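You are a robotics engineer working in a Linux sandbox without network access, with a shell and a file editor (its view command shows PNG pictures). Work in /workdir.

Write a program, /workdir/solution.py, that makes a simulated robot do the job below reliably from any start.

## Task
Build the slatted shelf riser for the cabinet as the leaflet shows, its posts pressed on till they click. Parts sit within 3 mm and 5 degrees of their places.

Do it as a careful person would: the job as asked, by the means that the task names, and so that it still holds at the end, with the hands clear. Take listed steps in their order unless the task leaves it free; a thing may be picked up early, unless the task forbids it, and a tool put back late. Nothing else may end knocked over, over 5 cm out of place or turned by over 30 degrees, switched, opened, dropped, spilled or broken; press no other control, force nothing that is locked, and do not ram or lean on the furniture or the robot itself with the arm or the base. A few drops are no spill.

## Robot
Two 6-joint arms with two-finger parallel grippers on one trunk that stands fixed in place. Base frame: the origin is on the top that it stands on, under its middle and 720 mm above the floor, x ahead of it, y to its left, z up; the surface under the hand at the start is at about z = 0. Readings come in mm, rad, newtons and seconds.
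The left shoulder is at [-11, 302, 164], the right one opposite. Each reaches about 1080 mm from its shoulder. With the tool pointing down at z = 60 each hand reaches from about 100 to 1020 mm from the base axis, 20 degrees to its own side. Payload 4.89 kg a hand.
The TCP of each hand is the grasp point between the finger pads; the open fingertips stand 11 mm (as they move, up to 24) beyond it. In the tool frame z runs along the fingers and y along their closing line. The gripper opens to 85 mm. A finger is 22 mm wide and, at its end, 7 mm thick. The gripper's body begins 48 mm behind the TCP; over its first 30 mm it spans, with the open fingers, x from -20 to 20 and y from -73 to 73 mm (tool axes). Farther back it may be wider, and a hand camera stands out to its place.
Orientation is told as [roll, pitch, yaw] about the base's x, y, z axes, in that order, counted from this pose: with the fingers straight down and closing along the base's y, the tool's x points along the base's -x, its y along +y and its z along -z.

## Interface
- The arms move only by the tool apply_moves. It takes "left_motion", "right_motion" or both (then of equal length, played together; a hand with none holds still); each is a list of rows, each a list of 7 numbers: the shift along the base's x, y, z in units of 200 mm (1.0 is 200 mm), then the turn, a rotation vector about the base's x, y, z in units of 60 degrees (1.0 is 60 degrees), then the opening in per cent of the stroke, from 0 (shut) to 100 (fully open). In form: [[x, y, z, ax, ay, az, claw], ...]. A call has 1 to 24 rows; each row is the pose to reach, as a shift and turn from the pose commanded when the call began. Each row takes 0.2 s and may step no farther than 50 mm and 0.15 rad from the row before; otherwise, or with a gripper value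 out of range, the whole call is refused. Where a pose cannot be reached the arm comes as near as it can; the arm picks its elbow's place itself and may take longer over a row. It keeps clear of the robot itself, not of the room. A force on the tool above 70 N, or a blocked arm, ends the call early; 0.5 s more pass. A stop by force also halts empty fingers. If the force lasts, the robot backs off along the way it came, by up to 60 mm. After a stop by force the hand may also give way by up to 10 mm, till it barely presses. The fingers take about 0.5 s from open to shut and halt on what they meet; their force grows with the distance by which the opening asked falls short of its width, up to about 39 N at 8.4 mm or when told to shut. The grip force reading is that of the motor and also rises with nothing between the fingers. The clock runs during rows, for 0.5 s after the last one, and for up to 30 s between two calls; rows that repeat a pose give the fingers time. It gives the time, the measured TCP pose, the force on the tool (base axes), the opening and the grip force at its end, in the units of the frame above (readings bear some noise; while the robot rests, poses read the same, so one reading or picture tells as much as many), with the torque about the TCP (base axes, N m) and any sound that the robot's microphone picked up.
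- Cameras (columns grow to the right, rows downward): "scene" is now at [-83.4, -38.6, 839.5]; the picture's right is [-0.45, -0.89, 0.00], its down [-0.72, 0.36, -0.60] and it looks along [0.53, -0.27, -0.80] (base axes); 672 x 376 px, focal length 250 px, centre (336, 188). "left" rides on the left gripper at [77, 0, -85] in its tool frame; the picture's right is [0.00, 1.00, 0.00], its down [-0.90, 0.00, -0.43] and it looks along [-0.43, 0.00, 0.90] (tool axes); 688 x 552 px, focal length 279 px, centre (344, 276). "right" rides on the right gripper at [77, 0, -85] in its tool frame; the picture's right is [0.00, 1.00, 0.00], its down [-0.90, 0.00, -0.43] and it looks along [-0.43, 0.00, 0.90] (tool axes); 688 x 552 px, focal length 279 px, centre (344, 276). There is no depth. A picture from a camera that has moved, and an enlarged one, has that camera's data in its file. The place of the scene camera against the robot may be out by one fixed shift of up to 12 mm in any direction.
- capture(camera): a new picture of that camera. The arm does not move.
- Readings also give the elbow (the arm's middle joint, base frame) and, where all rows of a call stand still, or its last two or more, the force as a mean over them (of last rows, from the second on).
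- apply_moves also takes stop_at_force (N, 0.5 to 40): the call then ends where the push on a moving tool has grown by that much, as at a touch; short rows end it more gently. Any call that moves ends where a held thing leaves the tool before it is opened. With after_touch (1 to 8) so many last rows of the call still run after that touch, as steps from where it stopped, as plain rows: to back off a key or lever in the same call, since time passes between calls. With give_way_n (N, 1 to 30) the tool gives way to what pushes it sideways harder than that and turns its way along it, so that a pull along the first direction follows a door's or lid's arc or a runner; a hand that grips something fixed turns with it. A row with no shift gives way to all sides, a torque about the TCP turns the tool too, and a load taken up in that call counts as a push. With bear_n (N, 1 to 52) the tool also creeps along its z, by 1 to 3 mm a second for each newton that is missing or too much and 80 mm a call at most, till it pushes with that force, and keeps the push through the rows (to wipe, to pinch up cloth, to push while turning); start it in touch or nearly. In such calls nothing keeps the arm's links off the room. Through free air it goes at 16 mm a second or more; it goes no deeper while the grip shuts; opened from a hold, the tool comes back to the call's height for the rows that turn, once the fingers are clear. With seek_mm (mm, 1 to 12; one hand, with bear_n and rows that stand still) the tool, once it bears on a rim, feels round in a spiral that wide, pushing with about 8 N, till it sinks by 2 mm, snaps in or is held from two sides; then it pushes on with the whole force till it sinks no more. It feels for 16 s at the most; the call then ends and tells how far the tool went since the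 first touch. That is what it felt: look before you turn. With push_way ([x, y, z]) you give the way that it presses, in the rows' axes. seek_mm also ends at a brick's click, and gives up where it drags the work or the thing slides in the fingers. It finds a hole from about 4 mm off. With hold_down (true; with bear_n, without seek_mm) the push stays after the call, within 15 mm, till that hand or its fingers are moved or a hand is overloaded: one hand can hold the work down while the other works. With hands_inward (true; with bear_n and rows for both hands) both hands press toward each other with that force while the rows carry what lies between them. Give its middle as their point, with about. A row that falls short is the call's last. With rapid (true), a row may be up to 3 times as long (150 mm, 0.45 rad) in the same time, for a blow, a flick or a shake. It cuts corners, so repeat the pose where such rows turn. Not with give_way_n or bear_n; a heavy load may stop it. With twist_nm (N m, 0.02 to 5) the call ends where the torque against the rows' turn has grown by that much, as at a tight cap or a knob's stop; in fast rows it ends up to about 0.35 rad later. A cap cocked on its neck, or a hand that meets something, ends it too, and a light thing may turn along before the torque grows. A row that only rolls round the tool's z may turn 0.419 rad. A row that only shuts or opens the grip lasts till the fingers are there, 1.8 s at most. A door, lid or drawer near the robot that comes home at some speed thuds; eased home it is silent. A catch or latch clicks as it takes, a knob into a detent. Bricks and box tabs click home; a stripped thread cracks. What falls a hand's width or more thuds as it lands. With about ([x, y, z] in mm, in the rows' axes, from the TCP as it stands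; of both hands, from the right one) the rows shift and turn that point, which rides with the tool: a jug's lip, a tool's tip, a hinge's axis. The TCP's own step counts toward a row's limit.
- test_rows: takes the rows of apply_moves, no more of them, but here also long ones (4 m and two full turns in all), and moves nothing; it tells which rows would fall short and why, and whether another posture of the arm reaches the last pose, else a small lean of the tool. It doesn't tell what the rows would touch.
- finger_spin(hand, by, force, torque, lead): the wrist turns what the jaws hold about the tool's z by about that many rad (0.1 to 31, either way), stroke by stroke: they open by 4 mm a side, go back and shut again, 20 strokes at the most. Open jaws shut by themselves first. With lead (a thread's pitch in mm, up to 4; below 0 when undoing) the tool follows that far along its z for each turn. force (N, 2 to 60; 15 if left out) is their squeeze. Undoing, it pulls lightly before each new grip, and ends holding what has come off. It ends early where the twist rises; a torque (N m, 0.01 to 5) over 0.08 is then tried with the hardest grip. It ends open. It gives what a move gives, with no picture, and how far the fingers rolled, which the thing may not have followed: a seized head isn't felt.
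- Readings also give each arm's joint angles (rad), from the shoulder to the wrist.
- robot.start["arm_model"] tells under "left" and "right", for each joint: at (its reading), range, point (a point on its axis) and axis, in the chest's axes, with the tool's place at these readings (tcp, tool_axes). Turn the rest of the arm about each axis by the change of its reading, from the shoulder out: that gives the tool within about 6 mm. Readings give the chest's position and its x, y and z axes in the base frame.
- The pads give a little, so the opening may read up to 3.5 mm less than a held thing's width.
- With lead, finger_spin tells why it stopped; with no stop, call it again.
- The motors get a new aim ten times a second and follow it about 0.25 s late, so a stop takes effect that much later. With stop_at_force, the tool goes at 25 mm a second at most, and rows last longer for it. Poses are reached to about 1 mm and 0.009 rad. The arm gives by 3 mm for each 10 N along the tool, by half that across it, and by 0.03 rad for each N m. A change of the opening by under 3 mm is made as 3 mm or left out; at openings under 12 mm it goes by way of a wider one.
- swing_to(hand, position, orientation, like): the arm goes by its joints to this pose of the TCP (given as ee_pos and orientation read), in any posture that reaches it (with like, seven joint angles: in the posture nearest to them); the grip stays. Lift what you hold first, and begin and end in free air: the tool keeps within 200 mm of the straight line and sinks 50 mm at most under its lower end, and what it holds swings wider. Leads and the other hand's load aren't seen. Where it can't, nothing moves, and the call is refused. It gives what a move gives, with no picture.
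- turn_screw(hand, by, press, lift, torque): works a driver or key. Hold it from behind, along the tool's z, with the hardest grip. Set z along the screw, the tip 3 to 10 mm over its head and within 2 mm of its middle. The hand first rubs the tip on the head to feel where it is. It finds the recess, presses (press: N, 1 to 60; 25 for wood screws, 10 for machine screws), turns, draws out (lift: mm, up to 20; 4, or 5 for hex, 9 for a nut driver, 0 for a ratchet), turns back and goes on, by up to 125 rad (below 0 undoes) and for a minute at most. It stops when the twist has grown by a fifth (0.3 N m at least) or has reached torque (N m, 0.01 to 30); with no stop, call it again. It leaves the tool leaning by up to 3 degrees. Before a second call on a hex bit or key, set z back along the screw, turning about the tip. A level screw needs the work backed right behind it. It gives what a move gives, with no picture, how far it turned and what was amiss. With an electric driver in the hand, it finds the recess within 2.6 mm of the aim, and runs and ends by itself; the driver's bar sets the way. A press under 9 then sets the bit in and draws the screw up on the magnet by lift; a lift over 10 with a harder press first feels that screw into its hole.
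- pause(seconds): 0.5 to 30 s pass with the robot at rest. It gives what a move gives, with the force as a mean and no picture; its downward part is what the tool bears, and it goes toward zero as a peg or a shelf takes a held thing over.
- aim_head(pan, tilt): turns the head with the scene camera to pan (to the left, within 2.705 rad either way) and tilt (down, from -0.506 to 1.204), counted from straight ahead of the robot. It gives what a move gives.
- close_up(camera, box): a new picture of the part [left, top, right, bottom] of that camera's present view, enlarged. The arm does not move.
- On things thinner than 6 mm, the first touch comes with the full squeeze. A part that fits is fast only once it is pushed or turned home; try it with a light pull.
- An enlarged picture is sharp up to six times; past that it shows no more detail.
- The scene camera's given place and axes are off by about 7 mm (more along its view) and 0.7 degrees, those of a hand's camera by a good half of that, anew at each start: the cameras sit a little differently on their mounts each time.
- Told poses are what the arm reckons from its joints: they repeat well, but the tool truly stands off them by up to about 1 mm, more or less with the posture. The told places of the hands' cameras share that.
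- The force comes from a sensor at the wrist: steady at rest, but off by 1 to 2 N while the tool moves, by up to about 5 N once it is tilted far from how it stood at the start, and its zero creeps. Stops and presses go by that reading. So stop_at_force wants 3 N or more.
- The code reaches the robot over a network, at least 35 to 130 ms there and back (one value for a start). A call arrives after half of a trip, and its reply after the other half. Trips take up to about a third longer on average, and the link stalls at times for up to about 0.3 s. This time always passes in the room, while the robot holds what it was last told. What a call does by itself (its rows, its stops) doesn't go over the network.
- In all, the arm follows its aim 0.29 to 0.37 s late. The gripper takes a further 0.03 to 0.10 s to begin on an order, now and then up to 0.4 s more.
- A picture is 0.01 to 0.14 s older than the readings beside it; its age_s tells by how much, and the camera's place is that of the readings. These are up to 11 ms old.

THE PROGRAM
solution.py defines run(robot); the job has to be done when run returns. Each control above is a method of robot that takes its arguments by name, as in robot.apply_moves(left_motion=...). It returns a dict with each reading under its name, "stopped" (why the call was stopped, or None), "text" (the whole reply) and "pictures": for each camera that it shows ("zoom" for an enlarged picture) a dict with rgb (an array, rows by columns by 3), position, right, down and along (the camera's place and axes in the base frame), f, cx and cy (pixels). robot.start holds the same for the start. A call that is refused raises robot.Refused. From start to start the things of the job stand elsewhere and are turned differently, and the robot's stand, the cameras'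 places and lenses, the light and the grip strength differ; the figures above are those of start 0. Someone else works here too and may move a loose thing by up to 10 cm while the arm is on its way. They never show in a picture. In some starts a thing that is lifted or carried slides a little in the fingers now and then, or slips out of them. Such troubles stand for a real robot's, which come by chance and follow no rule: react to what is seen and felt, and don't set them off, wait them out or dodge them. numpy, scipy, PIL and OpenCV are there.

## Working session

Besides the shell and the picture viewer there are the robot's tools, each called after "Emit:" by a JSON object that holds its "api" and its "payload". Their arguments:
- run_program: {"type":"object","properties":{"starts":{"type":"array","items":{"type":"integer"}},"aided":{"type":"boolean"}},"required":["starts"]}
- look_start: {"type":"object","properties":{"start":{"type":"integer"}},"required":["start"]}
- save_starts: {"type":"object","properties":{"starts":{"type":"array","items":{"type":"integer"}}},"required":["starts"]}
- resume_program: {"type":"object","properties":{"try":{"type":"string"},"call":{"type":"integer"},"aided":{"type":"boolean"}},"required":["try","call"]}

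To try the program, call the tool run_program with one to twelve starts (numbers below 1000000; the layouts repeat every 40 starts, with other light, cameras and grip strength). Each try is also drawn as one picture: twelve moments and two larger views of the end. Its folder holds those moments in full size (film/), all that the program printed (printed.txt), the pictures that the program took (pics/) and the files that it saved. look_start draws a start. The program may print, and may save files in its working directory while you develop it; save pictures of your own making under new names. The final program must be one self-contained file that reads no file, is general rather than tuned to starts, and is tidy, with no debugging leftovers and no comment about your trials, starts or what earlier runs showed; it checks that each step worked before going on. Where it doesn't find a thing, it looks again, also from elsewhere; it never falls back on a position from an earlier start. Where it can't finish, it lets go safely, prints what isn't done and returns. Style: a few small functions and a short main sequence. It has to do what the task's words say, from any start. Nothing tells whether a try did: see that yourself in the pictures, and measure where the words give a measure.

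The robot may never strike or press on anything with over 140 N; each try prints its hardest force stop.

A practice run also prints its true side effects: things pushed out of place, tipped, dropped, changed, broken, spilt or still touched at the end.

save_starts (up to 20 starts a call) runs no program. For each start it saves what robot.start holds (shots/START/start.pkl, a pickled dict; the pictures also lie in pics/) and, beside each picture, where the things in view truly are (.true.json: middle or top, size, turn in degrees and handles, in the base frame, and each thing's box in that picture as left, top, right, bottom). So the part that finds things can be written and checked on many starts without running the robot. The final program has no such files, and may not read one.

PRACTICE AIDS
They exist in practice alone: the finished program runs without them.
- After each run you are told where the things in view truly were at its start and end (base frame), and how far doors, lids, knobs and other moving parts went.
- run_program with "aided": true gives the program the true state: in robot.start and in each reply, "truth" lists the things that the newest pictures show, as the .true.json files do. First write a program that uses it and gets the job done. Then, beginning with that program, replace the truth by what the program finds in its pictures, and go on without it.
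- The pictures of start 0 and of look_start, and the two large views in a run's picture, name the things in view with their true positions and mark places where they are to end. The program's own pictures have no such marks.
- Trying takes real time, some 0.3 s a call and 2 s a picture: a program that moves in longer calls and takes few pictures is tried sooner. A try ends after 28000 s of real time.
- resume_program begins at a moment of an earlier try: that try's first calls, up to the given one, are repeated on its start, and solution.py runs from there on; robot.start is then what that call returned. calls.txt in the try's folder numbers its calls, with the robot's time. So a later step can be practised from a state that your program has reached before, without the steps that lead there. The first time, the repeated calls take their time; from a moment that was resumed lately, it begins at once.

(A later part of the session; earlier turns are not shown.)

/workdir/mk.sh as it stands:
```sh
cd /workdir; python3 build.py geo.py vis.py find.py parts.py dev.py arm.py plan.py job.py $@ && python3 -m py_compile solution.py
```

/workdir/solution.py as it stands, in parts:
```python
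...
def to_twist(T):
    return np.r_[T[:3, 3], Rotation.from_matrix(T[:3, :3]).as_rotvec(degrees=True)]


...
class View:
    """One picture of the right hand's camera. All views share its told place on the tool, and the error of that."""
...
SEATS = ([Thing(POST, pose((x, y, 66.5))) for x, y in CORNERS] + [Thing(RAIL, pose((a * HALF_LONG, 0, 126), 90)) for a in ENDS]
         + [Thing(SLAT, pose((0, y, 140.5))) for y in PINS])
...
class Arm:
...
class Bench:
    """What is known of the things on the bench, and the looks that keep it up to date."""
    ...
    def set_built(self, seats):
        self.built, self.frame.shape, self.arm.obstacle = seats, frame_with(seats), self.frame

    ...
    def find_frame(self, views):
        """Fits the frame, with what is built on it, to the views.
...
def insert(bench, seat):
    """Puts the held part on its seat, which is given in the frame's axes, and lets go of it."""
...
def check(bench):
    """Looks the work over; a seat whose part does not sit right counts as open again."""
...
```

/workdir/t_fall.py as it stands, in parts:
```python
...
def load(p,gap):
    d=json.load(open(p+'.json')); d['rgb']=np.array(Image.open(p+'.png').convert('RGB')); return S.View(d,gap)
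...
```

Emit:
{"api": "run_program", "payload": {"starts": [176,177,179,180,181,183,187,189,191,192,194,195]}}

```text
start 176: the program ran to its end; ended at 472 s after 299 calls; force stops 0; side effects: none; picture: runs/032_start176/film.png
truly, at the start (base frame, mm): riser frame middle [337.0, -497.0, 19.0], turned -93.0 degrees; side rail middle [326.0, -820.0, 29.0], turned -91.0 degrees; side rail middle [362.0, -902.0, 24.0], turned -126.0 degrees; slat middle [328.0, -128.0, 19.0], turned -1.0 degrees; slat middle [326.0, -175.0, 19.0], turned -1.0 degrees; slat middle [325.0, -222.0, 19.0], turned -1.0 degrees; slat middle [324.0, -269.0, 19.0], turned -1.0 degrees; slat middle [323.0, -316.0, 19.0], turned -1.0 degrees; corner post middle [280.0, -694.0, 54.0], turned -91.0 degrees; corner post middle [278.0, -754.0, 54.0], turned -91.0 degrees; corner post middle [380.0, -696.0, 54.0], turned -91.0 degrees; corner post middle [378.0, -756.0, 54.0], turned -91.0 degrees; parts tray middle [327.0, -785.0, 11.0], turned -91.0 degrees; parts tray middle [325.0, -222.0, 7.0], turned -91.0 degrees
truly, at the end (base frame, mm): riser frame middle [377.0, -514.0, 19.0], turned -93.0 degrees; side rail middle [371.0, -625.0, 124.0], turned -93.0 degrees; side rail middle [382.0, -404.0, 124.0], turned -93.0 degrees; slat middle [296.0, -511.0, 141.0], turned 88.0 degrees; slat middle [336.0, -512.0, 141.0], turned 88.0 degrees; slat middle [377.0, -515.0, 141.0], turned 87.0 degrees; slat middle [416.0, -517.0, 141.0], turned 88.0 degrees; slat middle [457.0, -518.0, 141.0], turned 87.0 degrees; corner post middle [457.0, -628.0, 67.0], turned -93.0 degrees; corner post middle [467.0, -407.0, 67.0], turned -93.0 degrees; corner post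 middle [286.0, -621.0, 67.0], turned -92.0 degrees; corner post middle [296.0, -400.0, 67.0], turned -92.0 degrees; leaflet middle [618.0, -517.0, 133.0], turned -89.0 degrees; parts tray middle [325.0, -222.0, 7.0], turned -91.0 degrees
All parts of the riser sit in their places.

start 177: the program ran to its end; ended at 509 s after 319 calls; force stops 0; side effects: none; picture: runs/032_start177/film.png
truly, at the start (base frame, mm): riser frame middle [340.0, -400.0, 19.0], turned -90.0 degrees; side rail middle [266.0, -829.0, 26.0], turned -18.0 degrees; side rail middle [410.0, -815.0, 24.0], turned 73.0 degrees; slat middle [323.0, -28.0, 19.0], turned -3.0 degrees; slat middle [321.0, -75.0, 19.0], turned -3.0 degrees; slat middle [318.0, -122.0, 19.0], turned -3.0 degrees; slat middle [315.0, -169.0, 19.0], turned -3.0 degrees; slat middle [312.0, -216.0, 19.0], turned -3.0 degrees; corner post middle [294.0, -590.0, 54.0], turned -93.0 degrees; corner post middle [291.0, -650.0, 54.0], turned -93.0 degrees; corner post middle [394.0, -596.0, 54.0], turned -93.0 degrees; corner post middle [391.0, -656.0, 54.0], turned -93.0 degrees; parts tray middle [318.0, -122.0, 7.0], turned -93.0 degrees; leaflet middle [628.0, -275.0, 133.0], turned -91.0 degrees; parts tray middle [339.0, -683.0, 11.0], turned -93.0 degrees
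truly, at the end (base frame, mm): riser frame middle [394.0, -399.0, 19.0], turned -91.0 degrees; side rail middle [393.0, -510.0, 124.0], turned -91.0 degrees; side rail middle [395.0, -289.0, 124.0], turned 89.0 degrees; slat middle [314.0, -398.0, 141.0], turned 89.0 degrees; slat middle [354.0, -398.0, 141.0], turned 89.0 degrees; slat middle [394.0, -399.0, 141.0], turned 89.0 degrees; slat middle [434.0, -400.0, 141.0], turned 90.0 degrees; slat middle [474.0, -400.0, 141.0], turned 89.0 degrees; corner post middle [478.0, -511.0, 67.0], turned -91.0 degrees; corner post middle [481.0, -290.0, 67.0], turned -91.0 degrees; leaflet middle [628.0, -275.0, 133.0], turned -91.0 degrees; parts tray middle [318.0, -122.0, 7.0], turned -93.0 degrees; yellow t-shirt middle [182.0, 200.0, 22.0], its own corners (two of the hem, then the upper outer ends) [[131.0, 177.0, 3.0], [186.0, 206.0, 2.0], [214.0, 138.0, 1.0], [138.0, 315.0, 1.0]], the middle of its top edge [227.0, 235.0, 2.0], 22% lying open
All parts of the riser sit in their places.

start 179: the program ran to its end; ended at 439 s after 300 calls; force stops 0; side effects: none; picture: runs/032_start179/film.png
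truly, at the start (base frame, mm): riser frame middle [349.0, -447.0, 19.0], turned -16.0 degrees; side rail middle [327.0, -778.0, 29.0], turned -93.0 degrees; side rail middle [239.0, -845.0, 27.0], turned 103.0 degrees; slat middle [329.0, -77.0, 19.0], turned 2.0 degrees; slat middle [331.0, -124.0, 19.0], turned 2.0 degrees; slat middle [332.0, -171.0, 19.0], turned 2.0 degrees; slat middle [334.0, -218.0, 19.0], turned 2.0 degrees; slat middle [336.0, -265.0, 19.0], turned 2.0 degrees; corner post middle [282.0, -651.0, 54.0], turned -93.0 degrees; corner post middle [280.0, -711.0, 54.0], turned -93.0 degrees; corner post middle [382.0, -655.0, 54.0], turned -93.0 degrees; corner post middle [380.0, -715.0, 54.0], turned -93.0 degrees; parts tray middle [332.0, -171.0, 7.0], turned -88.0 degrees; leaflet middle [629.0, -411.0, 133.0], turned -92.0 degrees; parts tray middle [328.0, -743.0, 11.0], turned -93.0 degrees; yellow t-shirt middle [182.0, 150.0, 22.0], its own corners (two of the hem, then the upper outer ends) [[131.0, 127.0, 3.0], [186.0, 156.0, 2.0], [214.0, 88.0, 1.0], [138.0, 265.0, 1.0]], the middle of its top edge [227.0, 185.0, 2.0], 22% lying open
truly, at the end (base frame, mm): riser frame middle [385.0, -483.0, 19.0], turned -11.0 degrees; side rail middle [494.0, -505.0, 124.0], turned -12.0 degrees; side rail middle [277.0, -461.0, 124.0], turned 168.0 degrees; slat middle [402.0, -405.0, 141.0], turned -11.0 degrees; slat middle [394.0, -444.0, 141.0], turned -12.0 degrees; slat middle [386.0, -483.0, 141.0], turned -11.0 degrees; slat middle [377.0, -522.0, 141.0], turned -11.0 degrees; slat middle [369.0, -561.0, 141.0], turned -11.0 degrees; corner post middle [510.0, -421.0, 67.0], turned -101.0 degrees; corner post middle [294.0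, -377.0, 67.0], turned -102.0 degrees; leaflet middle [629.0, -411.0, 133.0], turned -92.0 degrees; parts tray middle [328.0, -743.0, 11.0], turned -93.0 degrees; yellow t-shirt middle [182.0, 150.0, 22.0], its own corners (two of the hem, then the upper outer ends) [[131.0, 127.0, 3.0], [186.0, 156.0, 2.0], [214.0, 88.0, 1.0], [138.0, 265.0, 1.0]], the middle of its top edge [227.0, 185.0, 2.0], 22% lying open
All parts of the riser sit in their places.

start 180: the program ran to its end; ended at 481 s after 331 calls; force stops 0; side effects: none; picture: runs/032_start180/film.png
truly, at the start (base frame, mm): riser frame middle [340.0, -450.0, 19.0], turned -90.0 degrees; side rail middle [332.0, -782.0, 29.0], turned -89.0 degrees; side rail middle [386.0, -851.0, 29.0], turned 114.0 degrees; slat middle [330.0, -60.0, 19.0], turned 2.0 degrees; slat middle [331.0, -107.0, 19.0], turned 2.0 degrees; slat middle [333.0, -154.0, 19.0], turned 2.0 degrees; slat middle [334.0, -201.0, 19.0], turned 2.0 degrees; slat middle [335.0, -248.0, 19.0], turned 2.0 degrees; corner post middle [280.0, -658.0, 54.0], turned -89.0 degrees; corner post middle [281.0, -718.0, 54.0], turned -89.0 degrees; corner post middle [380.0, -657.0, 54.0], turned -89.0 degrees; corner post middle [381.0, -717.0, 54.0], turned -89.0 degrees; parts tray middle [333.0, -154.0, 7.0], turned -88.0 degrees; parts tray middle [331.0, -747.0, 11.0], turned -89.0 degrees; yellow t-shirt middle [182.0, 150.0, 22.0], its own corners (two of the hem, then the upper outer ends) [[131.0, 127.0, 3.0], [186.0, 156.0, 2.0], [214.0, 88.0, 1.0], [138.0, 265.0, 1.0]], the middle of its top edge [227.0, 185.0, 2.0], 22% lying open; leaflet middle [614.0, -385.0, 133.0], turned -87.0 degrees
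truly, at the end (base frame, mm): riser frame middle [391.0, -463.0, 19.0], turned -90.0 degrees; side rail middle [393.0, -574.0, 124.0], turned -90.0 degrees; side rail middle [391.0, -353.0, 124.0], turned 90.0 degrees; slat middle [312.0, -465.0, 141.0], turned -90.0 degrees; slat middle [352.0, -464.0, 141.0], turned -89.0 degrees; slat middle [392.0, -463.0, 141.0], turned -90.0 degrees; slat middle [432.0, -464.0, 141.0], turned -90.0 degrees; slat middle [472.0, -463.0, 141.0], turned -89.0 degrees; corner post middle [478.0, -573.0, 67.0], turned -90.0 degrees; corner post middle [476.0, -352.0, 67.0], turned -90.0 degrees; corner post middle [307.0, -574.0, 67.0], turned -90.0 degrees; corner post middle [305.0, -353.0, 67.0], turned -90.0 degrees; leaflet middle [614.0, -385.0, 133.0], turned -87.0 degrees; parts tray middle [331.0, -747.0, 11.0], turned -89.0 degrees; yellow t-shirt middle [182.0, 150.0, 22.0], its own corners (two of the hem, then the upper outer ends) [[131.0, 127.0, 3.0], [186.0, 156.0, 2.0], [214.0, 88.0, 1.0], [138.0, 265.0, 1.0]], the middle of its top edge [227.0, 185.0, 2.0], 22% lying open
No click was heard from one post, though it was pressed as hard as is safe.
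All parts of the riser sit in their places.

start 181: the program ran to its end; ended at 423 s after 285 calls; force stops 0; side effects: none; picture: runs/032_start181/film.png
truly, at the start (base frame, mm): riser frame middle [385.0, -465.0, 19.0], turned -178.0 degrees; side rail middle [305.0, -814.0, 29.0], turned -104.0 degrees; side rail middle [340.0, -941.0, 24.0], turned -66.0 degrees; slat middle [324.0, -119.0, 19.0], turned -2.0 degrees; slat middle [323.0, -166.0, 19.0], turned -2.0 degrees; slat middle [321.0, -213.0, 19.0], turned -2.0 degrees; slat middle [319.0, -260.0, 19.0], turned -2.0 degrees; slat middle [318.0, -307.0, 19.0], turned -2.0 degrees; corner post middle [288.0, -680.0, 54.0], turned -104.0 degrees; corner post middle [273.0, -738.0, 54.0], turned -104.0 degrees; corner post middle [385.0, -705.0, 54.0], turned -104.0 degrees; corner post middle [370.0, -763.0, 54.0], turned -104.0 degrees; parts tray middle [314.0, -780.0, 11.0], turned -104.0 degrees; parts tray middle [321.0, -213.0, 7.0], turned -92.0 degrees; yellow t-shirt middle [182.0, 100.0, 22.0], its own corners (two of the hem, then the upper outer ends) [[131.0, 77.0, 3.0], [186.0, 106.0, 2.0], [214.0, 38.0, 1.0], [138.0, 215.0, 1.0]], the middle of its top edge [227.0, 135.0, 2.0], 22% lying open
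truly, at the end (base frame, mm): riser frame middle [397.0, -465.0, 19.0], turned 177.0 degrees; side rail middle [508.0, -470.0, 124.0], turned -2.0 degrees; side rail middle [287.0, -461.0, 124.0], turned -2.0 degrees; slat middle [401.0, -385.0, 141.0], turned -2.0 degrees; slat middle [400.0, -425.0, 141.0], turned -2.0 degrees; slat middle [398.0, -465.0, 141.0], turned -2.0 degrees; slat middle [396.0, -505.0, 141.0], turned -2.0 degrees; slat middle [395.0, -545.0, 141.0], turned -2.0 degrees; corner post middle [504.0, -555.0, 67.0], turned -93.0 degrees; corner post middle [511.0, -384.0, 67.0], turned -92.0 degrees; corner post middle [283.0, -545.0, 67.0], turned -93.0 degrees; corner post middle [291.0, -375.0, 67.0], turned -93.0 degrees; leaflet middle [625.0, -485.0, 133.0], turned -90.0 degrees; parts tray middle [314.0, -780.0, 11.0], turned -104.0 degrees
All parts of the riser sit in their places.

start 183: the program ran to its end; ended at 538 s after 339 calls; force stops 0; side effects: none; picture: runs/032_start183/film.png
truly, at the start (base frame, mm): riser frame middle [339.0, -450.0, 19.0], turned -95.0 degrees; side rail middle [355.0, -813.0, 29.0], turned 98.0 degrees; side rail middle [317.0, -893.0, 22.0], turned 83.0 degrees; slat middle [308.0, -65.0, 19.0], turned 3.0 degrees; slat middle [310.0, -112.0, 19.0], turned 3.0 degrees; slat middle [313.0, -159.0, 19.0], turned 3.0 degrees; slat middle [315.0, -206.0, 19.0], turned 3.0 degrees; slat middle [318.0, -253.0, 19.0], turned 3.0 degrees; corner post middle [290.0, -640.0, 54.0], turned -90.0 degrees; corner post middle [290.0, -700.0, 54.0], turned -90.0 degrees; corner post middle [390.0, -640.0, 54.0], turned -90.0 degrees; corner post middle [390.0, -700.0,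 54.0], turned -90.0 degrees; parts tray middle [313.0, -159.0, 7.0], turned -87.0 degrees; parts tray middle [340.0, -730.0, 11.0], turned -90.0 degrees; yellow t-shirt middle [182.0, 150.0, 22.0], its own corners (two of the hem, then the upper outer ends) [[131.0, 127.0, 3.0], [186.0, 156.0, 2.0], [214.0, 88.0, 1.0], [138.0, 265.0, 1.0]], the middle of its top edge [227.0, 185.0, 2.0], 22% lying open
truly, at the end (base frame, mm): riser frame middle [394.0, -449.0, 19.0], turned -96.0 degrees; side rail middle [383.0, -559.0, 124.0], turned 84.0 degrees; side rail middle [405.0, -339.0, 124.0], turned 84.0 degrees; slat middle [315.0, -442.0, 141.0], turned 84.0 degrees; slat middle [354.0, -445.0, 141.0], turned 84.0 degrees; slat middle [394.0, -450.0, 141.0], turned 84.0 degrees; slat middle [434.0, -453.0, 141.0], turned 84.0 degrees; slat middle [474.0, -457.0, 141.0], turned 84.0 degrees; corner post middle [468.0, -568.0, 67.0], turned -96.0 degrees; corner post middle [490.0, -348.0, 67.0], turned -96.0 degrees; corner post middle [298.0, -550.0, 67.0], turned -96.0 degrees; corner post middle [320.0, -331.0, 67.0], turned -96.0 degrees; leaflet middle [628.0, -457.0, 133.0], turned -88.0 degrees; parts tray middle [313.0, -159.0, 7.0], turned -87.0 degrees; yellow t-shirt middle [182.0, 150.0, 22.0], its own corners (two of the hem, then the upper outer ends) [[131.0, 127.0, 3.0], [186.0, 156.0, 2.0], [214.0, 88.0, 1.0], [138.0, 265.0, 1.0]], the middle of its top edge [227.0, 185.0, 2.0], 22% lying open
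Looking again: the post slipped out.
All parts of the riser sit in their places.

start 187: the program ran to its end; ended at 528 s after 341 calls; force stops 0; side effects: none; picture: runs/032_start187/film.png
truly, at the start (base frame, mm): riser frame middle [293.0, -449.0, 19.0], turned 96.0 degrees; side rail middle [196.0, -890.0, 22.0], turned -77.0 degrees; side rail middle [336.0, -709.0, 26.0], turned 2.0 degrees; slat middle [211.0, -64.0, 19.0], turned 6.0 degrees; slat middle [217.0, -111.0, 19.0], turned 6.0 degrees; slat middle [222.0, -158.0, 19.0], turned 6.0 degrees; slat middle [227.0, -204.0, 19.0], turned 6.0 degrees; slat middle [232.0, -251.0, 19.0], turned 6.0 degrees; corner post middle [191.0, -637.0, 54.0], turned -89.0 degrees; corner post middle [192.0, -697.0, 54.0], turned -89.0 degrees; corner post middle [291.0, -635.0, 54.0], turned -89.0 degrees; corner post middle [292.0, -695.0, 54.0], turned -89.0 degrees; parts tray middle [242.0, -726.0, 11.0], turned -89.0 degrees; parts tray middle [222.0, -158.0, 7.0], turned -84.0 degrees
truly, at the end (base frame, mm): riser frame middle [336.0, -410.0, 19.0], turned 90.0 degrees; side rail middle [336.0, -300.0, 124.0], turned -90.0 degrees; side rail middle [337.0, -521.0, 124.0], turned 90.0 degrees; slat middle [297.0, -410.0, 141.0], turned -90.0 degrees; slat middle [257.0, -410.0, 141.0], turned -90.0 degrees; slat middle [337.0, -410.0, 141.0], turned -90.0 degrees; slat middle [377.0, -410.0, 141.0], turned -90.0 degrees; slat middle [416.0, -410.0, 141.0], turned -90.0 degrees; corner post middle [422.0, -520.0, 67.0], turned -90.0 degrees; corner post middle [421.0, -299.0, 67.0], turned -90.0 degrees; corner post middle [251.0, -521.0, 67.0], turned -90.0 degrees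; corner post middle [250.0, -300.0, 67.0], turned -89.0 degrees; leaflet middle [535.0, -478.0, 133.0], turned -90.0 degrees; parts tray middle [242.0, -726.0, 11.0], turned -89.0 degrees
Looking again: the slat slipped out.
All parts of the riser sit in their places.

start 189: the program ran to its end; ended at 517 s after 349 calls; force stops 0; side effects: none; picture: runs/032_start189/film.png
truly, at the start (base frame, mm): riser frame middle [331.0, -454.0, 19.0], turned -89.0 degrees; side rail middle [328.0, -767.0, 29.0], turned -91.0 degrees; side rail middle [358.0, -890.0, 20.0], turned 90.0 degrees; slat middle [307.0, -72.0, 19.0], turned 6.0 degrees; slat middle [311.0, -119.0, 19.0], turned 6.0 degrees; slat middle [316.0, -166.0, 19.0], turned 6.0 degrees; slat middle [321.0, -212.0, 19.0], turned 6.0 degrees; slat middle [325.0, -259.0, 19.0], turned 6.0 degrees; corner post middle [279.0, -641.0, 54.0], turned -91.0 degrees; corner post middle [278.0, -701.0, 54.0], turned -91.0 degrees; corner post middle [379.0, -642.0, 54.0], turned -91.0 degrees; corner post middle [378.0, -702.0, 54.0], turned -91.0 degrees; parts tray middle [328.0, -732.0, 11.0], turned -91.0 degrees; parts tray middle [316.0, -166.0, 7.0], turned -84.0 degrees
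truly, at the end (base frame, mm): riser frame middle [389.0, -472.0, 19.0], turned -89.0 degrees; side rail middle [392.0, -583.0, 124.0], turned -89.0 degrees; side rail middle [387.0, -362.0, 124.0], turned -89.0 degrees; slat middle [310.0, -475.0, 141.0], turned -89.0 degrees; slat middle [349.0, -474.0, 141.0], turned -89.0 degrees; slat middle [389.0, -473.0, 141.0], turned -89.0 degrees; slat middle [429.0, -471.0, 141.0], turned -89.0 degrees; slat middle [470.0, -470.0, 141.0], turned -89.0 degrees; corner post middle [477.0, -581.0, 67.0], turned -89.0 degrees; corner post middle [472.0, -360.0, 67.0], turned -89.0 degrees; corner post middle [306.0, -584.0, 67.0], turned -89.0 degrees; corner post middle [301.0, -363.0, 67.0], turned -89.0 degrees; leaflet middle [612.0, -529.0, 133.0], turned -86.0 degrees; parts tray middle [328.0, -732.0, 11.0], turned -91.0 degrees; yellow t-shirt middle [182.0, 150.0, 22.0], its own corners (two of the hem, then the upper outer ends) [[131.0, 127.0, 3.0], [186.0, 156.0, 2.0], [214.0, 88.0, 1.0], [138.0, 265.0, 1.0]], the middle of its top edge [227.0, 185.0, 2.0], 22% lying open
truly, parts that move: spice box front wall turns from 90 (shut) to 0 (open) degrees: -0 at the start, -0 to -0 on the way, -0 at the end; spice box back wall turns from 90 (shut) to 0 (open) degrees: -0 at the start, -0 to -0 on the way, -0 at the end; spice box lid turns from 90 (shut) to 0 (open) degrees: 0 at the start, 0 to 0 on the way, 0 at the end; spice box left lid wing turns from 90 (shut) to 0 (open) degrees: 0 at the start, 0 to 0 on the way, 0 at the end
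All parts of the riser sit in their places.

start 191: the program ran to its end; ended at 434 s after 296 calls; force stops 0; side effects: none; picture: runs/032_start191/film.png
truly, at the start (base frame, mm): riser frame middle [334.0, -454.0, 19.0], turned -85.0 degrees; side rail middle [331.0, -882.0, 22.0], turned 91.0 degrees; side rail middle [289.0, -837.0, 29.0], turned 93.0 degrees; slat middle [341.0, -62.0, 19.0], turned -4.0 degrees; slat middle [338.0, -108.0, 19.0], turned -4.0 degrees; slat middle [335.0, -155.0, 19.0], turned -4.0 degrees; slat middle [332.0, -202.0, 19.0], turned -4.0 degrees; slat middle [329.0, -249.0, 19.0], turned -4.0 degrees; corner post middle [290.0, -640.0, 54.0], turned -90.0 degrees; corner post middle [290.0, -700.0, 54.0], turned -90.0 degrees; corner post middle [390.0, -640.0, 54.0], turned -90.0 degrees; corner post middle [390.0, -700.0, 54.0], turned -90.0 degrees; leaflet middle [629.0, -466.0, 133.0], turned -91.0 degrees; parts tray middle [335.0, -155.0, 7.0], turned -94.0 degrees; parts tray middle [340.0, -730.0, 11.0], turned -90.0 degrees; yellow t-shirt middle [182.0, 150.0, 22.0], its own corners (two of the hem, then the upper outer ends) [[131.0, 127.0, 3.0], [186.0, 156.0, 2.0], [214.0, 88.0, 1.0], [138.0, 265.0, 1.0]], the middle of its top edge [227.0, 185.0, 2.0], 22% lying open
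truly, at the end (base frame, mm): riser frame middle [388.0, -464.0, 19.0], turned -84.0 degrees; side rail middle [378.0, -353.0, 124.0], turned 96.0 degrees; side rail middle [399.0, -573.0, 124.0], turned 96.0 degrees; slat middle [309.0, -471.0, 141.0], turned -84.0 degrees; slat middle [349.0, -467.0, 141.0], turned -84.0 degrees; slat middle [389.0, -463.0, 141.0], turned -84.0 degrees; slat middle [429.0, -459.0, 141.0], turned -84.0 degrees; slat middle [468.0, -455.0, 141.0], turned -84.0 degrees; corner post middle [484.0, -565.0, 67.0], turned -85.0 degrees; corner post middle [462.0, -345.0, 67.0], turned -84.0 degrees; corner post middle [314.0, -582.0, 67.0], turned -84.0 degrees; corner post middle [292.0, -362.0, 67.0], turned -84.0 degrees; leaflet middle [629.0, -466.0, 133.0], turned -91.0 degrees; parts tray middle [340.0, -730.0, 11.0], turned -90.0 degrees; yellow t-shirt middle [182.0, 150.0, 22.0], its own corners (two of the hem, then the upper outer ends) [[131.0, 127.0, 3.0], [186.0, 156.0, 2.0], [214.0, 88.0, 1.0], [138.0, 265.0, 1.0]], the middle of its top edge [227.0, 185.0, 2.0], 22% lying open
All parts of the riser sit in their places.

start 192: the program ran to its end; ended at 491 s after 329 calls; force stops 0; side effects: none; picture: runs/032_start192/film.png
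truly, at the start (base frame, mm): riser frame middle [336.0, -455.0, 19.0], turned -90.0 degrees; side rail middle [408.0, -783.0, 26.0], turned -75.0 degrees; side rail middle [340.0, -894.0, 24.0], turned -60.0 degrees; slat middle [322.0, -85.0, 19.0], turned 1.0 degrees; slat middle [322.0, -132.0, 19.0], turned 1.0 degrees; slat middle [323.0, -179.0, 19.0], turned 1.0 degrees; slat middle [323.0, -226.0, 19.0], turned 1.0 degrees; slat middle [324.0, -273.0, 19.0], turned 1.0 degrees; corner post middle [262.0, -645.0, 54.0], turned -89.0 degrees; corner post middle [263.0, -705.0, 54.0], turned -89.0 degrees; corner post middle [362.0, -643.0, 54.0], turned -89.0 degrees; corner post middle [363.0, -703.0, 54.0], turned -89.0 degrees; leaflet middle [610.0, -420.0, 133.0], turned -89.0 degrees; parts tray middle [323.0, -179.0, 7.0], turned -89.0 degrees; parts tray middle [313.0, -734.0, 11.0], turned -89.0 degrees
truly, at the end (base frame, mm): riser frame middle [390.0, -472.0, 19.0], turned -89.0 degrees; side rail middle [391.0, -583.0, 124.0], turned -89.0 degrees; side rail middle [389.0, -362.0, 124.0], turned -89.0 degrees; slat middle [311.0, -473.0, 141.0], turned -90.0 degrees; slat middle [351.0, -473.0, 141.0], turned -90.0 degrees; slat middle [431.0, -472.0, 141.0], turned -90.0 degrees; slat middle [391.0, -473.0, 141.0], turned -90.0 degrees; slat middle [471.0, -472.0, 141.0], turned -89.0 degrees; corner post middle [477.0, -582.0, 67.0], turned -89.0 degrees; corner post middle [474.0, -361.0, 67.0], turned -89.0 degrees; corner post middle [306.0, -584.0, 67.0], turned -89.0 degrees; corner post middle [303.0, -363.0, 67.0], turned -89.0 degrees; leaflet middle [610.0, -420.0, 133.0], turned -89.0 degrees; parts tray middle [313.0, -734.0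, 11.0], turned -89.0 degrees; yellow t-shirt middle [182.0, 150.0, 22.0], its own corners (two of the hem, then the upper outer ends) [[131.0, 127.0, 3.0], [186.0, 156.0, 2.0], [214.0, 88.0, 1.0], [138.0, 265.0, 1.0]], the middle of its top edge [227.0, 185.0, 2.0], 22% lying open
truly, parts that move: spice box inner wall turns from 90 (shut) to 0 (open) degrees: 0 at the start, 0 to 0 on the way, 0 at the end; spice box lid turns from 90 (shut) to 0 (open) degrees: 0 at the start, 0 to 0 on the way, 0 at the end; spice box left lid wing turns from 90 (shut) to 0 (open) degrees: 0 at the start, 0 to 0 on the way, 0 at the end
Looking again: the slat slipped out.
All parts of the riser sit in their places.

start 194: the program ran to its end; ended at 451 s after 313 calls; force stops 0; side effects: none; picture: runs/032_start194/film.png
truly, at the start (base frame, mm): riser frame middle [340.0, -450.0, 19.0], turned -90.0 degrees; side rail middle [330.0, -765.0, 29.0], turned -89.0 degrees; side rail middle [305.0, -897.0, 13.0], turned -74.0 degrees; slat middle [297.0, -61.0, 19.0], turned 10.0 degrees; slat middle [305.0, -107.0, 19.0], turned 10.0 degrees; slat middle [313.0, -154.0, 19.0], turned 10.0 degrees; slat middle [321.0, -200.0, 19.0], turned 10.0 degrees; slat middle [328.0, -246.0, 19.0], turned 10.0 degrees; corner post middle [279.0, -641.0, 54.0], turned -89.0 degrees; corner post middle [279.0, -701.0, 54.0], turned -89.0 degrees; corner post middle [379.0, -640.0, 54.0], turned -89.0 degrees; corner post middle [379.0, -700.0, 54.0], turned -89.0 degrees; parts tray middle [313.0, -154.0, 7.0], turned -80.0 degrees; parts tray middle [330.0, -730.0, 11.0], turned -89.0 degrees; yellow t-shirt middle [182.0, 150.0, 22.0], its own corners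 (two of the hem, then the upper outer ends) [[131.0, 127.0, 3.0], [186.0, 156.0, 2.0], [214.0, 88.0, 1.0], [138.0, 265.0, 1.0]], the middle of its top edge [227.0, 185.0, 2.0], 22% lying open
truly, at the end (base frame, mm): riser frame middle [391.0, -463.0, 19.0], turned -89.0 degrees; side rail middle [393.0, -574.0, 124.0], turned -89.0 degrees; side rail middle [390.0, -352.0, 124.0], turned 91.0 degrees; slat middle [312.0, -464.0, 141.0], turned -89.0 degrees; slat middle [352.0, -464.0, 141.0], turned -89.0 degrees; slat middle [392.0, -462.0, 141.0], turned -89.0 degrees; slat middle [432.0, -462.0, 141.0], turned -89.0 degrees; slat middle [472.0, -462.0, 141.0], turned -89.0 degrees; corner post middle [478.0, -573.0, 67.0], turned -89.0 degrees; corner post middle [475.0, -352.0, 67.0], turned -89.0 degrees; corner post middle [307.0, -575.0, 67.0], turned -89.0 degrees; corner post middle [304.0, -354.0, 67.0], turned -89.0 degrees; leaflet middle [632.0, -523.0, 133.0], turned -89.0 degrees; parts tray middle [330.0, -730.0, 11.0], turned -89.0 degrees; yellow t-shirt middle [182.0, 150.0, 22.0], its own corners (two of the hem, then the upper outer ends) [[131.0, 127.0, 3.0], [186.0, 156.0, 2.0], [214.0, 88.0, 1.0], [138.0, 265.0, 1.0]], the middle of its top edge [227.0, 185.0, 2.0], 22% lying open
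All parts of the riser sit in their places.

start 195: the program ran to its end; ended at 471 s after 297 calls; force stops 0; side effects: none; picture: runs/032_start195/film.png
truly, at the start (base frame, mm): riser frame middle [340.0, -450.0, 19.0], turned -90.0 degrees; side rail middle [334.0, -763.0, 29.0], turned -86.0 degrees; side rail middle [429.0, -822.0, 27.0], turned -95.0 degrees; slat middle [319.0, -71.0, 19.0], turned 0.0 degrees; slat middle [319.0, -118.0, 19.0], turned 0.0 degrees; slat middle [319.0, -165.0, 19.0], turned 0.0 degrees; slat middle [319.0, -212.0, 19.0], turned 0.0 degrees; slat middle [319.0, -259.0, 19.0], turned 0.0 degrees; corner post middle [275.0, -642.0, 54.0], turned -86.0 degrees; corner post middle [280.0, -701.0, 54.0], turned -86.0 degrees; corner post middle [375.0, -635.0, 54.0], turned -86.0 degrees; corner post middle [379.0, -694.0, 54.0], turned -86.0 degrees; parts tray middle [319.0, -165.0, 7.0], turned -90.0 degrees; parts tray middle [332.0, -728.0, 11.0], turned -86.0 degrees; yellow t-shirt middle [182.0, 150.0, 22.0], its own corners (two of the hem, then the upper outer ends) [[131.0, 127.0, 3.0], [186.0, 156.0, 2.0], [214.0, 88.0, 1.0], [138.0, 265.0, 1.0]], the middle of its top edge [227.0, 185.0, 2.0], 22% lying open
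truly, at the end (base frame, mm): riser frame middle [389.0, -462.0, 19.0], turned -89.0 degrees; side rail middle [392.0, -572.0, 124.0], turned -89.0 degrees; side rail middle [388.0, -351.0, 124.0], turned -89.0 degrees; slat middle [310.0, -463.0, 141.0], turned -89.0 degrees; slat middle [350.0, -463.0, 141.0], turned -89.0 degrees; slat middle [390.0, -462.0, 141.0], turned -89.0 degrees; slat middle [430.0, -461.0, 141.0], turned -89.0 degrees; slat middle [470.0, -460.0, 141.0], turned -89.0 degrees; corner post middle [477.0, -571.0, 67.0], turned -89.0 degrees; corner post middle [473.0, -350.0, 67.0], turned -89.0 degrees; corner post middle [306.0, -574.0, 67.0], turned -89.0 degrees; corner post middle [302.0, -353.0, 67.0], turned -89.0 degrees; leaflet middle [620.0, -416.0, 133.0], turned -90.0 degrees; parts tray middle [332.0, -728.0, 11.0], turned -86.0 degrees; yellow t-shirt middle [182.0, 150.0, 22.0], its own corners (two of the hem, then the upper outer ends) [[131.0, 127.0, 3.0], [186.0, 156.0, 2.0], [214.0, 88.0, 1.0], [138.0, 265.0, 1.0]], the middle of its top edge [227.0, 185.0, 2.0], 22% lying open
All parts of the riser sit in their places.
```

```bash
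cd /workdir; ls runs/032_start180 | head; head -c 600 runs/032_start180/calls.txt; echo; grep -n -i "snap\|click\|heard" runs/032_start180/calls.txt | cut -c1-200 | head; wc runs/032_start180/calls.txt
```

```text
calls.txt
film
film.png
pics
printed.txt
solution.py
1 0.1 s capture
2 3.1 s apply_moves
3 3.1 s test_rows
4 5.4 s apply_moves
5 5.4 s capture
6 5.5 s test_rows
7 7.9 s apply_moves
8 7.9 s capture
9 8.0 s test_rows
10 10.6 s apply_moves
11 10.6 s capture
12 10.7 s test_rows
13 13.3 s apply_moves
14 13.4 s capture
15 22.7 s test_rows
16 27.3 s apply_moves
17 27.4 s capture
18 27.4 s test_rows
19 31.9 s apply_moves
20 31.9 s capture
21 32.0 s test_rows
22 36.2 s apply_moves
23 36.2 s capture
24 66.3 s test_rows
25 66.3 s test_rows
26 72.0 s apply_moves
27 72.0 s capture
28 75.1 s apply_moves
29 76.5 s apply_moves
30 77.8 s apply_moves
31 79.2 s ap
 331 1324 7373 runs/032_start180/calls.txt
```

```bash
cd /workdir && awk '{printf "%s:%s:%s ", $1,$2,substr($4,1,1)=="a"?"M":(substr($4,1,1)=="t"?"t":($4=="capture"?"C":"Z"))} NR==190{exit}' runs/032_start180/calls.txt | cut -c 300-; echo; grep -h "pressed" runs/030_*/log.txt | head -3;  grep -B9 -A3 -m1 "^pressed 1" runs/030_start160/log.txt | cut -c1-220
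```

```text
:M 33:81.6:M 34:82.8:M 35:84.1:M 36:85.3:M 37:86.5:M 38:87.9:M 39:88.0:t 40:90.6:M 41:90.6:C 42:90.7:t 43:92.7:M 44:92.8:C 45:94.8:t 46:94.8:t 47:98.5:M 48:98.5:C 49:101.6:M 50:103.0:M 51:104.4:M 52:104.5:t 53:108.1:M 54:108.1:C 55:108.2:Z 56:109.7:M 57:112.2:M 58:113.6:M 59:115.1:M 60:116.5:M 61:117.9:M 62:119.3:M 63:120.8:M 64:122.2:M 65:122.8:t 66:122.9:t 67:126.1:M 68:126.2:C 69:129.3:M 70:130.7:M 71:132.1:M 72:132.2:t 73:137.0:M 74:137.0:C 75:137.1:Z 76:138.6:M 77:141.3:M 78:142.7:M 79:144.1:M 80:145.6:M 81:146.8:M 82:148.2:M 83:149.6:M 84:150.5:t 85:150.5:t 86:154.4:M 87:154.4:C 88:157.5:M 89:158.9:M 90:160.3:M 91:160.4:t 92:163.4:M 93:163.4:C 94:163.5:Z 95:165.2:M 96:167.9:M 97:169.3:M 98:170.8:M 99:172.0:M 100:173.4:M 101:174.8:M 102:175.4:t 103:175.5:t 104:178.3:M 105:178.4:C 106:181.4:M 107:182.9:M 108:184.3:M 109:184.3:t 110:188.8:M 111:188.8:C 112:188.9:Z 113:190.5:M 114:193.1:M 115:194.5:M 116:195.9:M 117:197.1:M 118:198.5:M 119:200.0:M 120:200.0:t 121:202.2:M 122:202.3:C 123:202.4:t 124:204.4:M 125:204.4:C 126:205.3:t 127:208.6:M 128:208.6:C 129:208.7:t 130:211.3:M 131:211.3:C 132:211.4:t 133:214.0:M 134:214.1:C 135:214.1:t 136:216.6:M 137:216.6:C 138:222.6:t 139:222.6:t 140:226.1:M 141:228.6:M 142:230.1:M 143:231.5:M 144:232.9:M 145:234.3:M 146:235.7:M 147:237.2:M 148:238.6:M 149:240.4:M 150:241.6:M 151:241.7:t 152:241.7:t 153:243.8:M 154:246.3:M 155:247.8:M 156:249.2:M 157:250.6:M 158:252.0:M 159:253.4:M 160:254.9:M 161:256.3:M 162:258.1:M 163:259.3:M 164:259.4:t 165:261.8:M 166:261.9:C 167:261.9:t 168:263.9:M 169:264.0:C 170:265.2:t 171:268.4:M 172:268.5:C 173:268.6:t 174:270.6:M 175:270.6:C 176:271.7:t 177:271.8:t 178:274.4:M 179:274.4:C 180:277.6:M 181:279.0:M 182:280.4:M 183:280.5:t 184:284.1:M 185:284.1:C 186:284.2:Z 187:286.4:M 188:288.8:M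 189:290.2:M 190:291.2:M 

pressed 1 [0.33 -0.42]
pressed 2 [0.52 -0.41]
pressed 3 [0.67 0.19]
in hand 0.84 [(56, 66), (35, 35)] [0.06 0.1 0.26 0.01 0.33 0.01] 0 2.0
frame near 0.76 [0. 0.01 -0.02] [0.41 -0.22 -0.13] 0.08
  r t=118.2/760 to [463.3 -584.8 131.4 0.8 -0.3 0.] e [0.3 0. -1.2 -0.1 0.2 -0.4] F [-0.1 -0.2 -0.5] gap 18.9 
lined up 0 [0.2 -1.23]
  r t=120.8/779 to [463.6 -584.7 103.9 0.4 -0.2 -0.1] e [-0.1 0.3 4.1 -0. -0. -0.] F [-0.2 -0.1 1.] gap 18.9 {'stop_at_force': 6} {'stopped': 'touch'}
lowered [0.11 1.07]
  r t=122.2/790 to [463.5 -584.4 104.9 0.4 -0.2 -0.1] e [0.2 -0.2 2.9 -0. -0. -0.] F [-1.4 1.1 8.] gap 18.9 
  r t=123.7/801 to [463.7 -584.6 104.8 0.4 -0.2 -0.1] e [-0.3 0.1 1.7 0.1 0. 0.1] F [-4.3 2.5 13.7] gap 18.9 {'heard': 'snap'}
  r t=124.9/810 to [463.4 -584.5 111.2 0.5 -0.2 -0.] e [-0.1 0.1 -4.7 -0.1 -0. -0.] F [-0.2 -0.1 0.4] gap 18.9 
pressed 1 [0.25 -0.33]
  r t=126.5/821 to [463.3 -584.4 106.5 0.5 -0.2 -0.1] e [0. 0. 0. 0. -0. -0.] F [-0.5 0. -0.1] gap 27.4 
  r t=128.0/827 to [463.2 -584.3 161.5 0.5 -0.2 -0.1] e [-0.1 -0. 0.2 0. -0.1 -0.1] F [-0.2 0.2 0.1] gap 27.4 
===== post [460.17 -363.68 66.58]
```

```bash
cd /workdir && sh mk.sh && cp solution.py /tmp/devsol.py && cp old/v32/solution.py solution.py && cat runs/032_start180/pics/122_right.json | head -c 500; ls runs/032_start180/pics | tr '\n' ' ' | cut -c1-900; cat > t_chk.py <<'EOF'
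import os,sys,json; os.chdir('/tmp'); sys.path.insert(0,'/tmp')
import devsol as S, numpy as np, cv2, pickle
from PIL import Image
S.LOG=sys.stdout
d='/workdir/runs/032_start180/pics/'
def V(n,gap=85):
    j=json.load(open(d+f'{n:03d}_right.json')); p=dict(j); p['rgb']=np.array(Image.open(d+f'{n:03d}_right.png').convert('RGB'))
    return S.View(p,gap)
class R: start=pickle.load(open('/workdir/shots/16/start.pkl','rb'))
b=S.Bench(S.Arm(R(),'right'))
sv=[V(n) for n in (5,8,11,14)]; tv=[V(n) for n in (17,20,23)]
S.LOG=open('/dev/null','w')
b.find_frame(sv); b.find_frame(tv); b.find_frame(sv+tv); b.ground=True
print(S.to_twist(S.View.mount_error))
b.find_frame([V(41,32),V(44,32)])
b.set_built(S.SEATS[:4])
S.LOG=sys.stdout
views=[V(122),V(125)]
b.views_over=lambda *a,**k: views
S.check(b)
print(len(b.built))
EOF
python3 t_chk.py
```

```text
000_left.json 000_left.png 000_right.json 000_right.png 000_scene.json 000_scene.png 001_right.json 001_right.png 006_right.json 006_right.png 009_right.json 009_right.png 013_right.json 013_right.png 016_right.json 016_right.png 020_right.json 020_right.png 024_right.json 024_right.png 027_right.json 027_right.png 033_right.json 033_right.png 050_right.json 050_right.png 053_right.json 053_right.png 058_right.json 058_right.png 066_right.json 066_right.png 067_zoom.json 067_zoom.png 082_right.json 082_right.png 090_right.json 090_right.png 091_zoom.json 091_zoom.png 105_right.json 105_right.png 112_right.json 112_right.png 113_zoom.json 113_zoom.png 125_right.json 125_right.png 132_right.json 132_right.png 133_zoom.json 133_zoom.png 144_right.json 144_right.png 148_right.json 148_right.png 151_right.json 151_right.png 154_right.json 154_right.png 157_right.json 157_right.png 161_right.jcat: runs/032_start180/pics/122_right.json: No such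 file or directory
Traceback (most recent call last):
  File "/workdir/t_chk.py", line 11, in <module>
    sv=[V(n) for n in (5,8,11,14)]; tv=[V(n) for n in (17,20,23)]
        ~^^^
  File "/workdir/t_chk.py", line 7, in V
    j=json.load(open(d+f'{n:03d}_right.json')); p=dict(j); p['rgb']=np.array(Image.open(d+f'{n:03d}_right.png').convert('RGB'))
                ~~~~^^^^^^^^^^^^^^^^^^^^^^^^^
FileNotFoundError: [Errno 2] No such file or directory: '/workdir/runs/032_start180/pics/005_right.json'
```

```bash
cd /workdir && sed -i 's/(5,8,11,14)/(6,9,13,16)/; s/(17,20,23)/(20,24,27)/; s/V(41,32),V(44,32)/V(50,32),V(53,32)/; s/V(122),V(125)/V(144),V(148)/' t_chk.py && python3 t_chk.py && python3 - <<'EOF'
import cv2, numpy as np
ims=[cv2.imread(f'/workdir/runs/032_start180/pics/{n}_right.png')[:400] for n in (144,148)]
cv2.imwrite('/tmp/o.png',np.hstack(ims))
EOF
grep -h "^check" runs/030_*/log.txt runs/031_*/log.txt runs/029_*/log.txt | awk '{print $2}' | sort -n | head -12 | tr '\n' ' '
```

```text
[-1.95 -0.61 -7.47  0.02  0.08  0.19]
frame 0.7 [391.2 -462.65 -0.09 90.21 0. 0.03] 
check 0.78 [(112, 144), (68, 71)] [0.3 -1.1] [-0.1 -0.5 -1.1 0.4 -0.4 -0.6]
check 0.31 [(31, 104), (50, 55)] [1.6 -0.2] [0.3 -0.7 -0.2 -0.7 -0.5 -1.1]
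check 0.8 [(115, 144), (74, 76)] [0.5 -0.7] [0. -0. -0.7 0.4 0.5 0.6]
check 0.69 [(77, 112), (50, 60)] [1.2 -0.5] [-0.3 -0.4 -0.5 -0.6 0.6 -0.1]
4
0.33 0.39 0.39 0.46 0.46 0.46 0.47 0.5 0.5 0.55 0.56 0.57 
```

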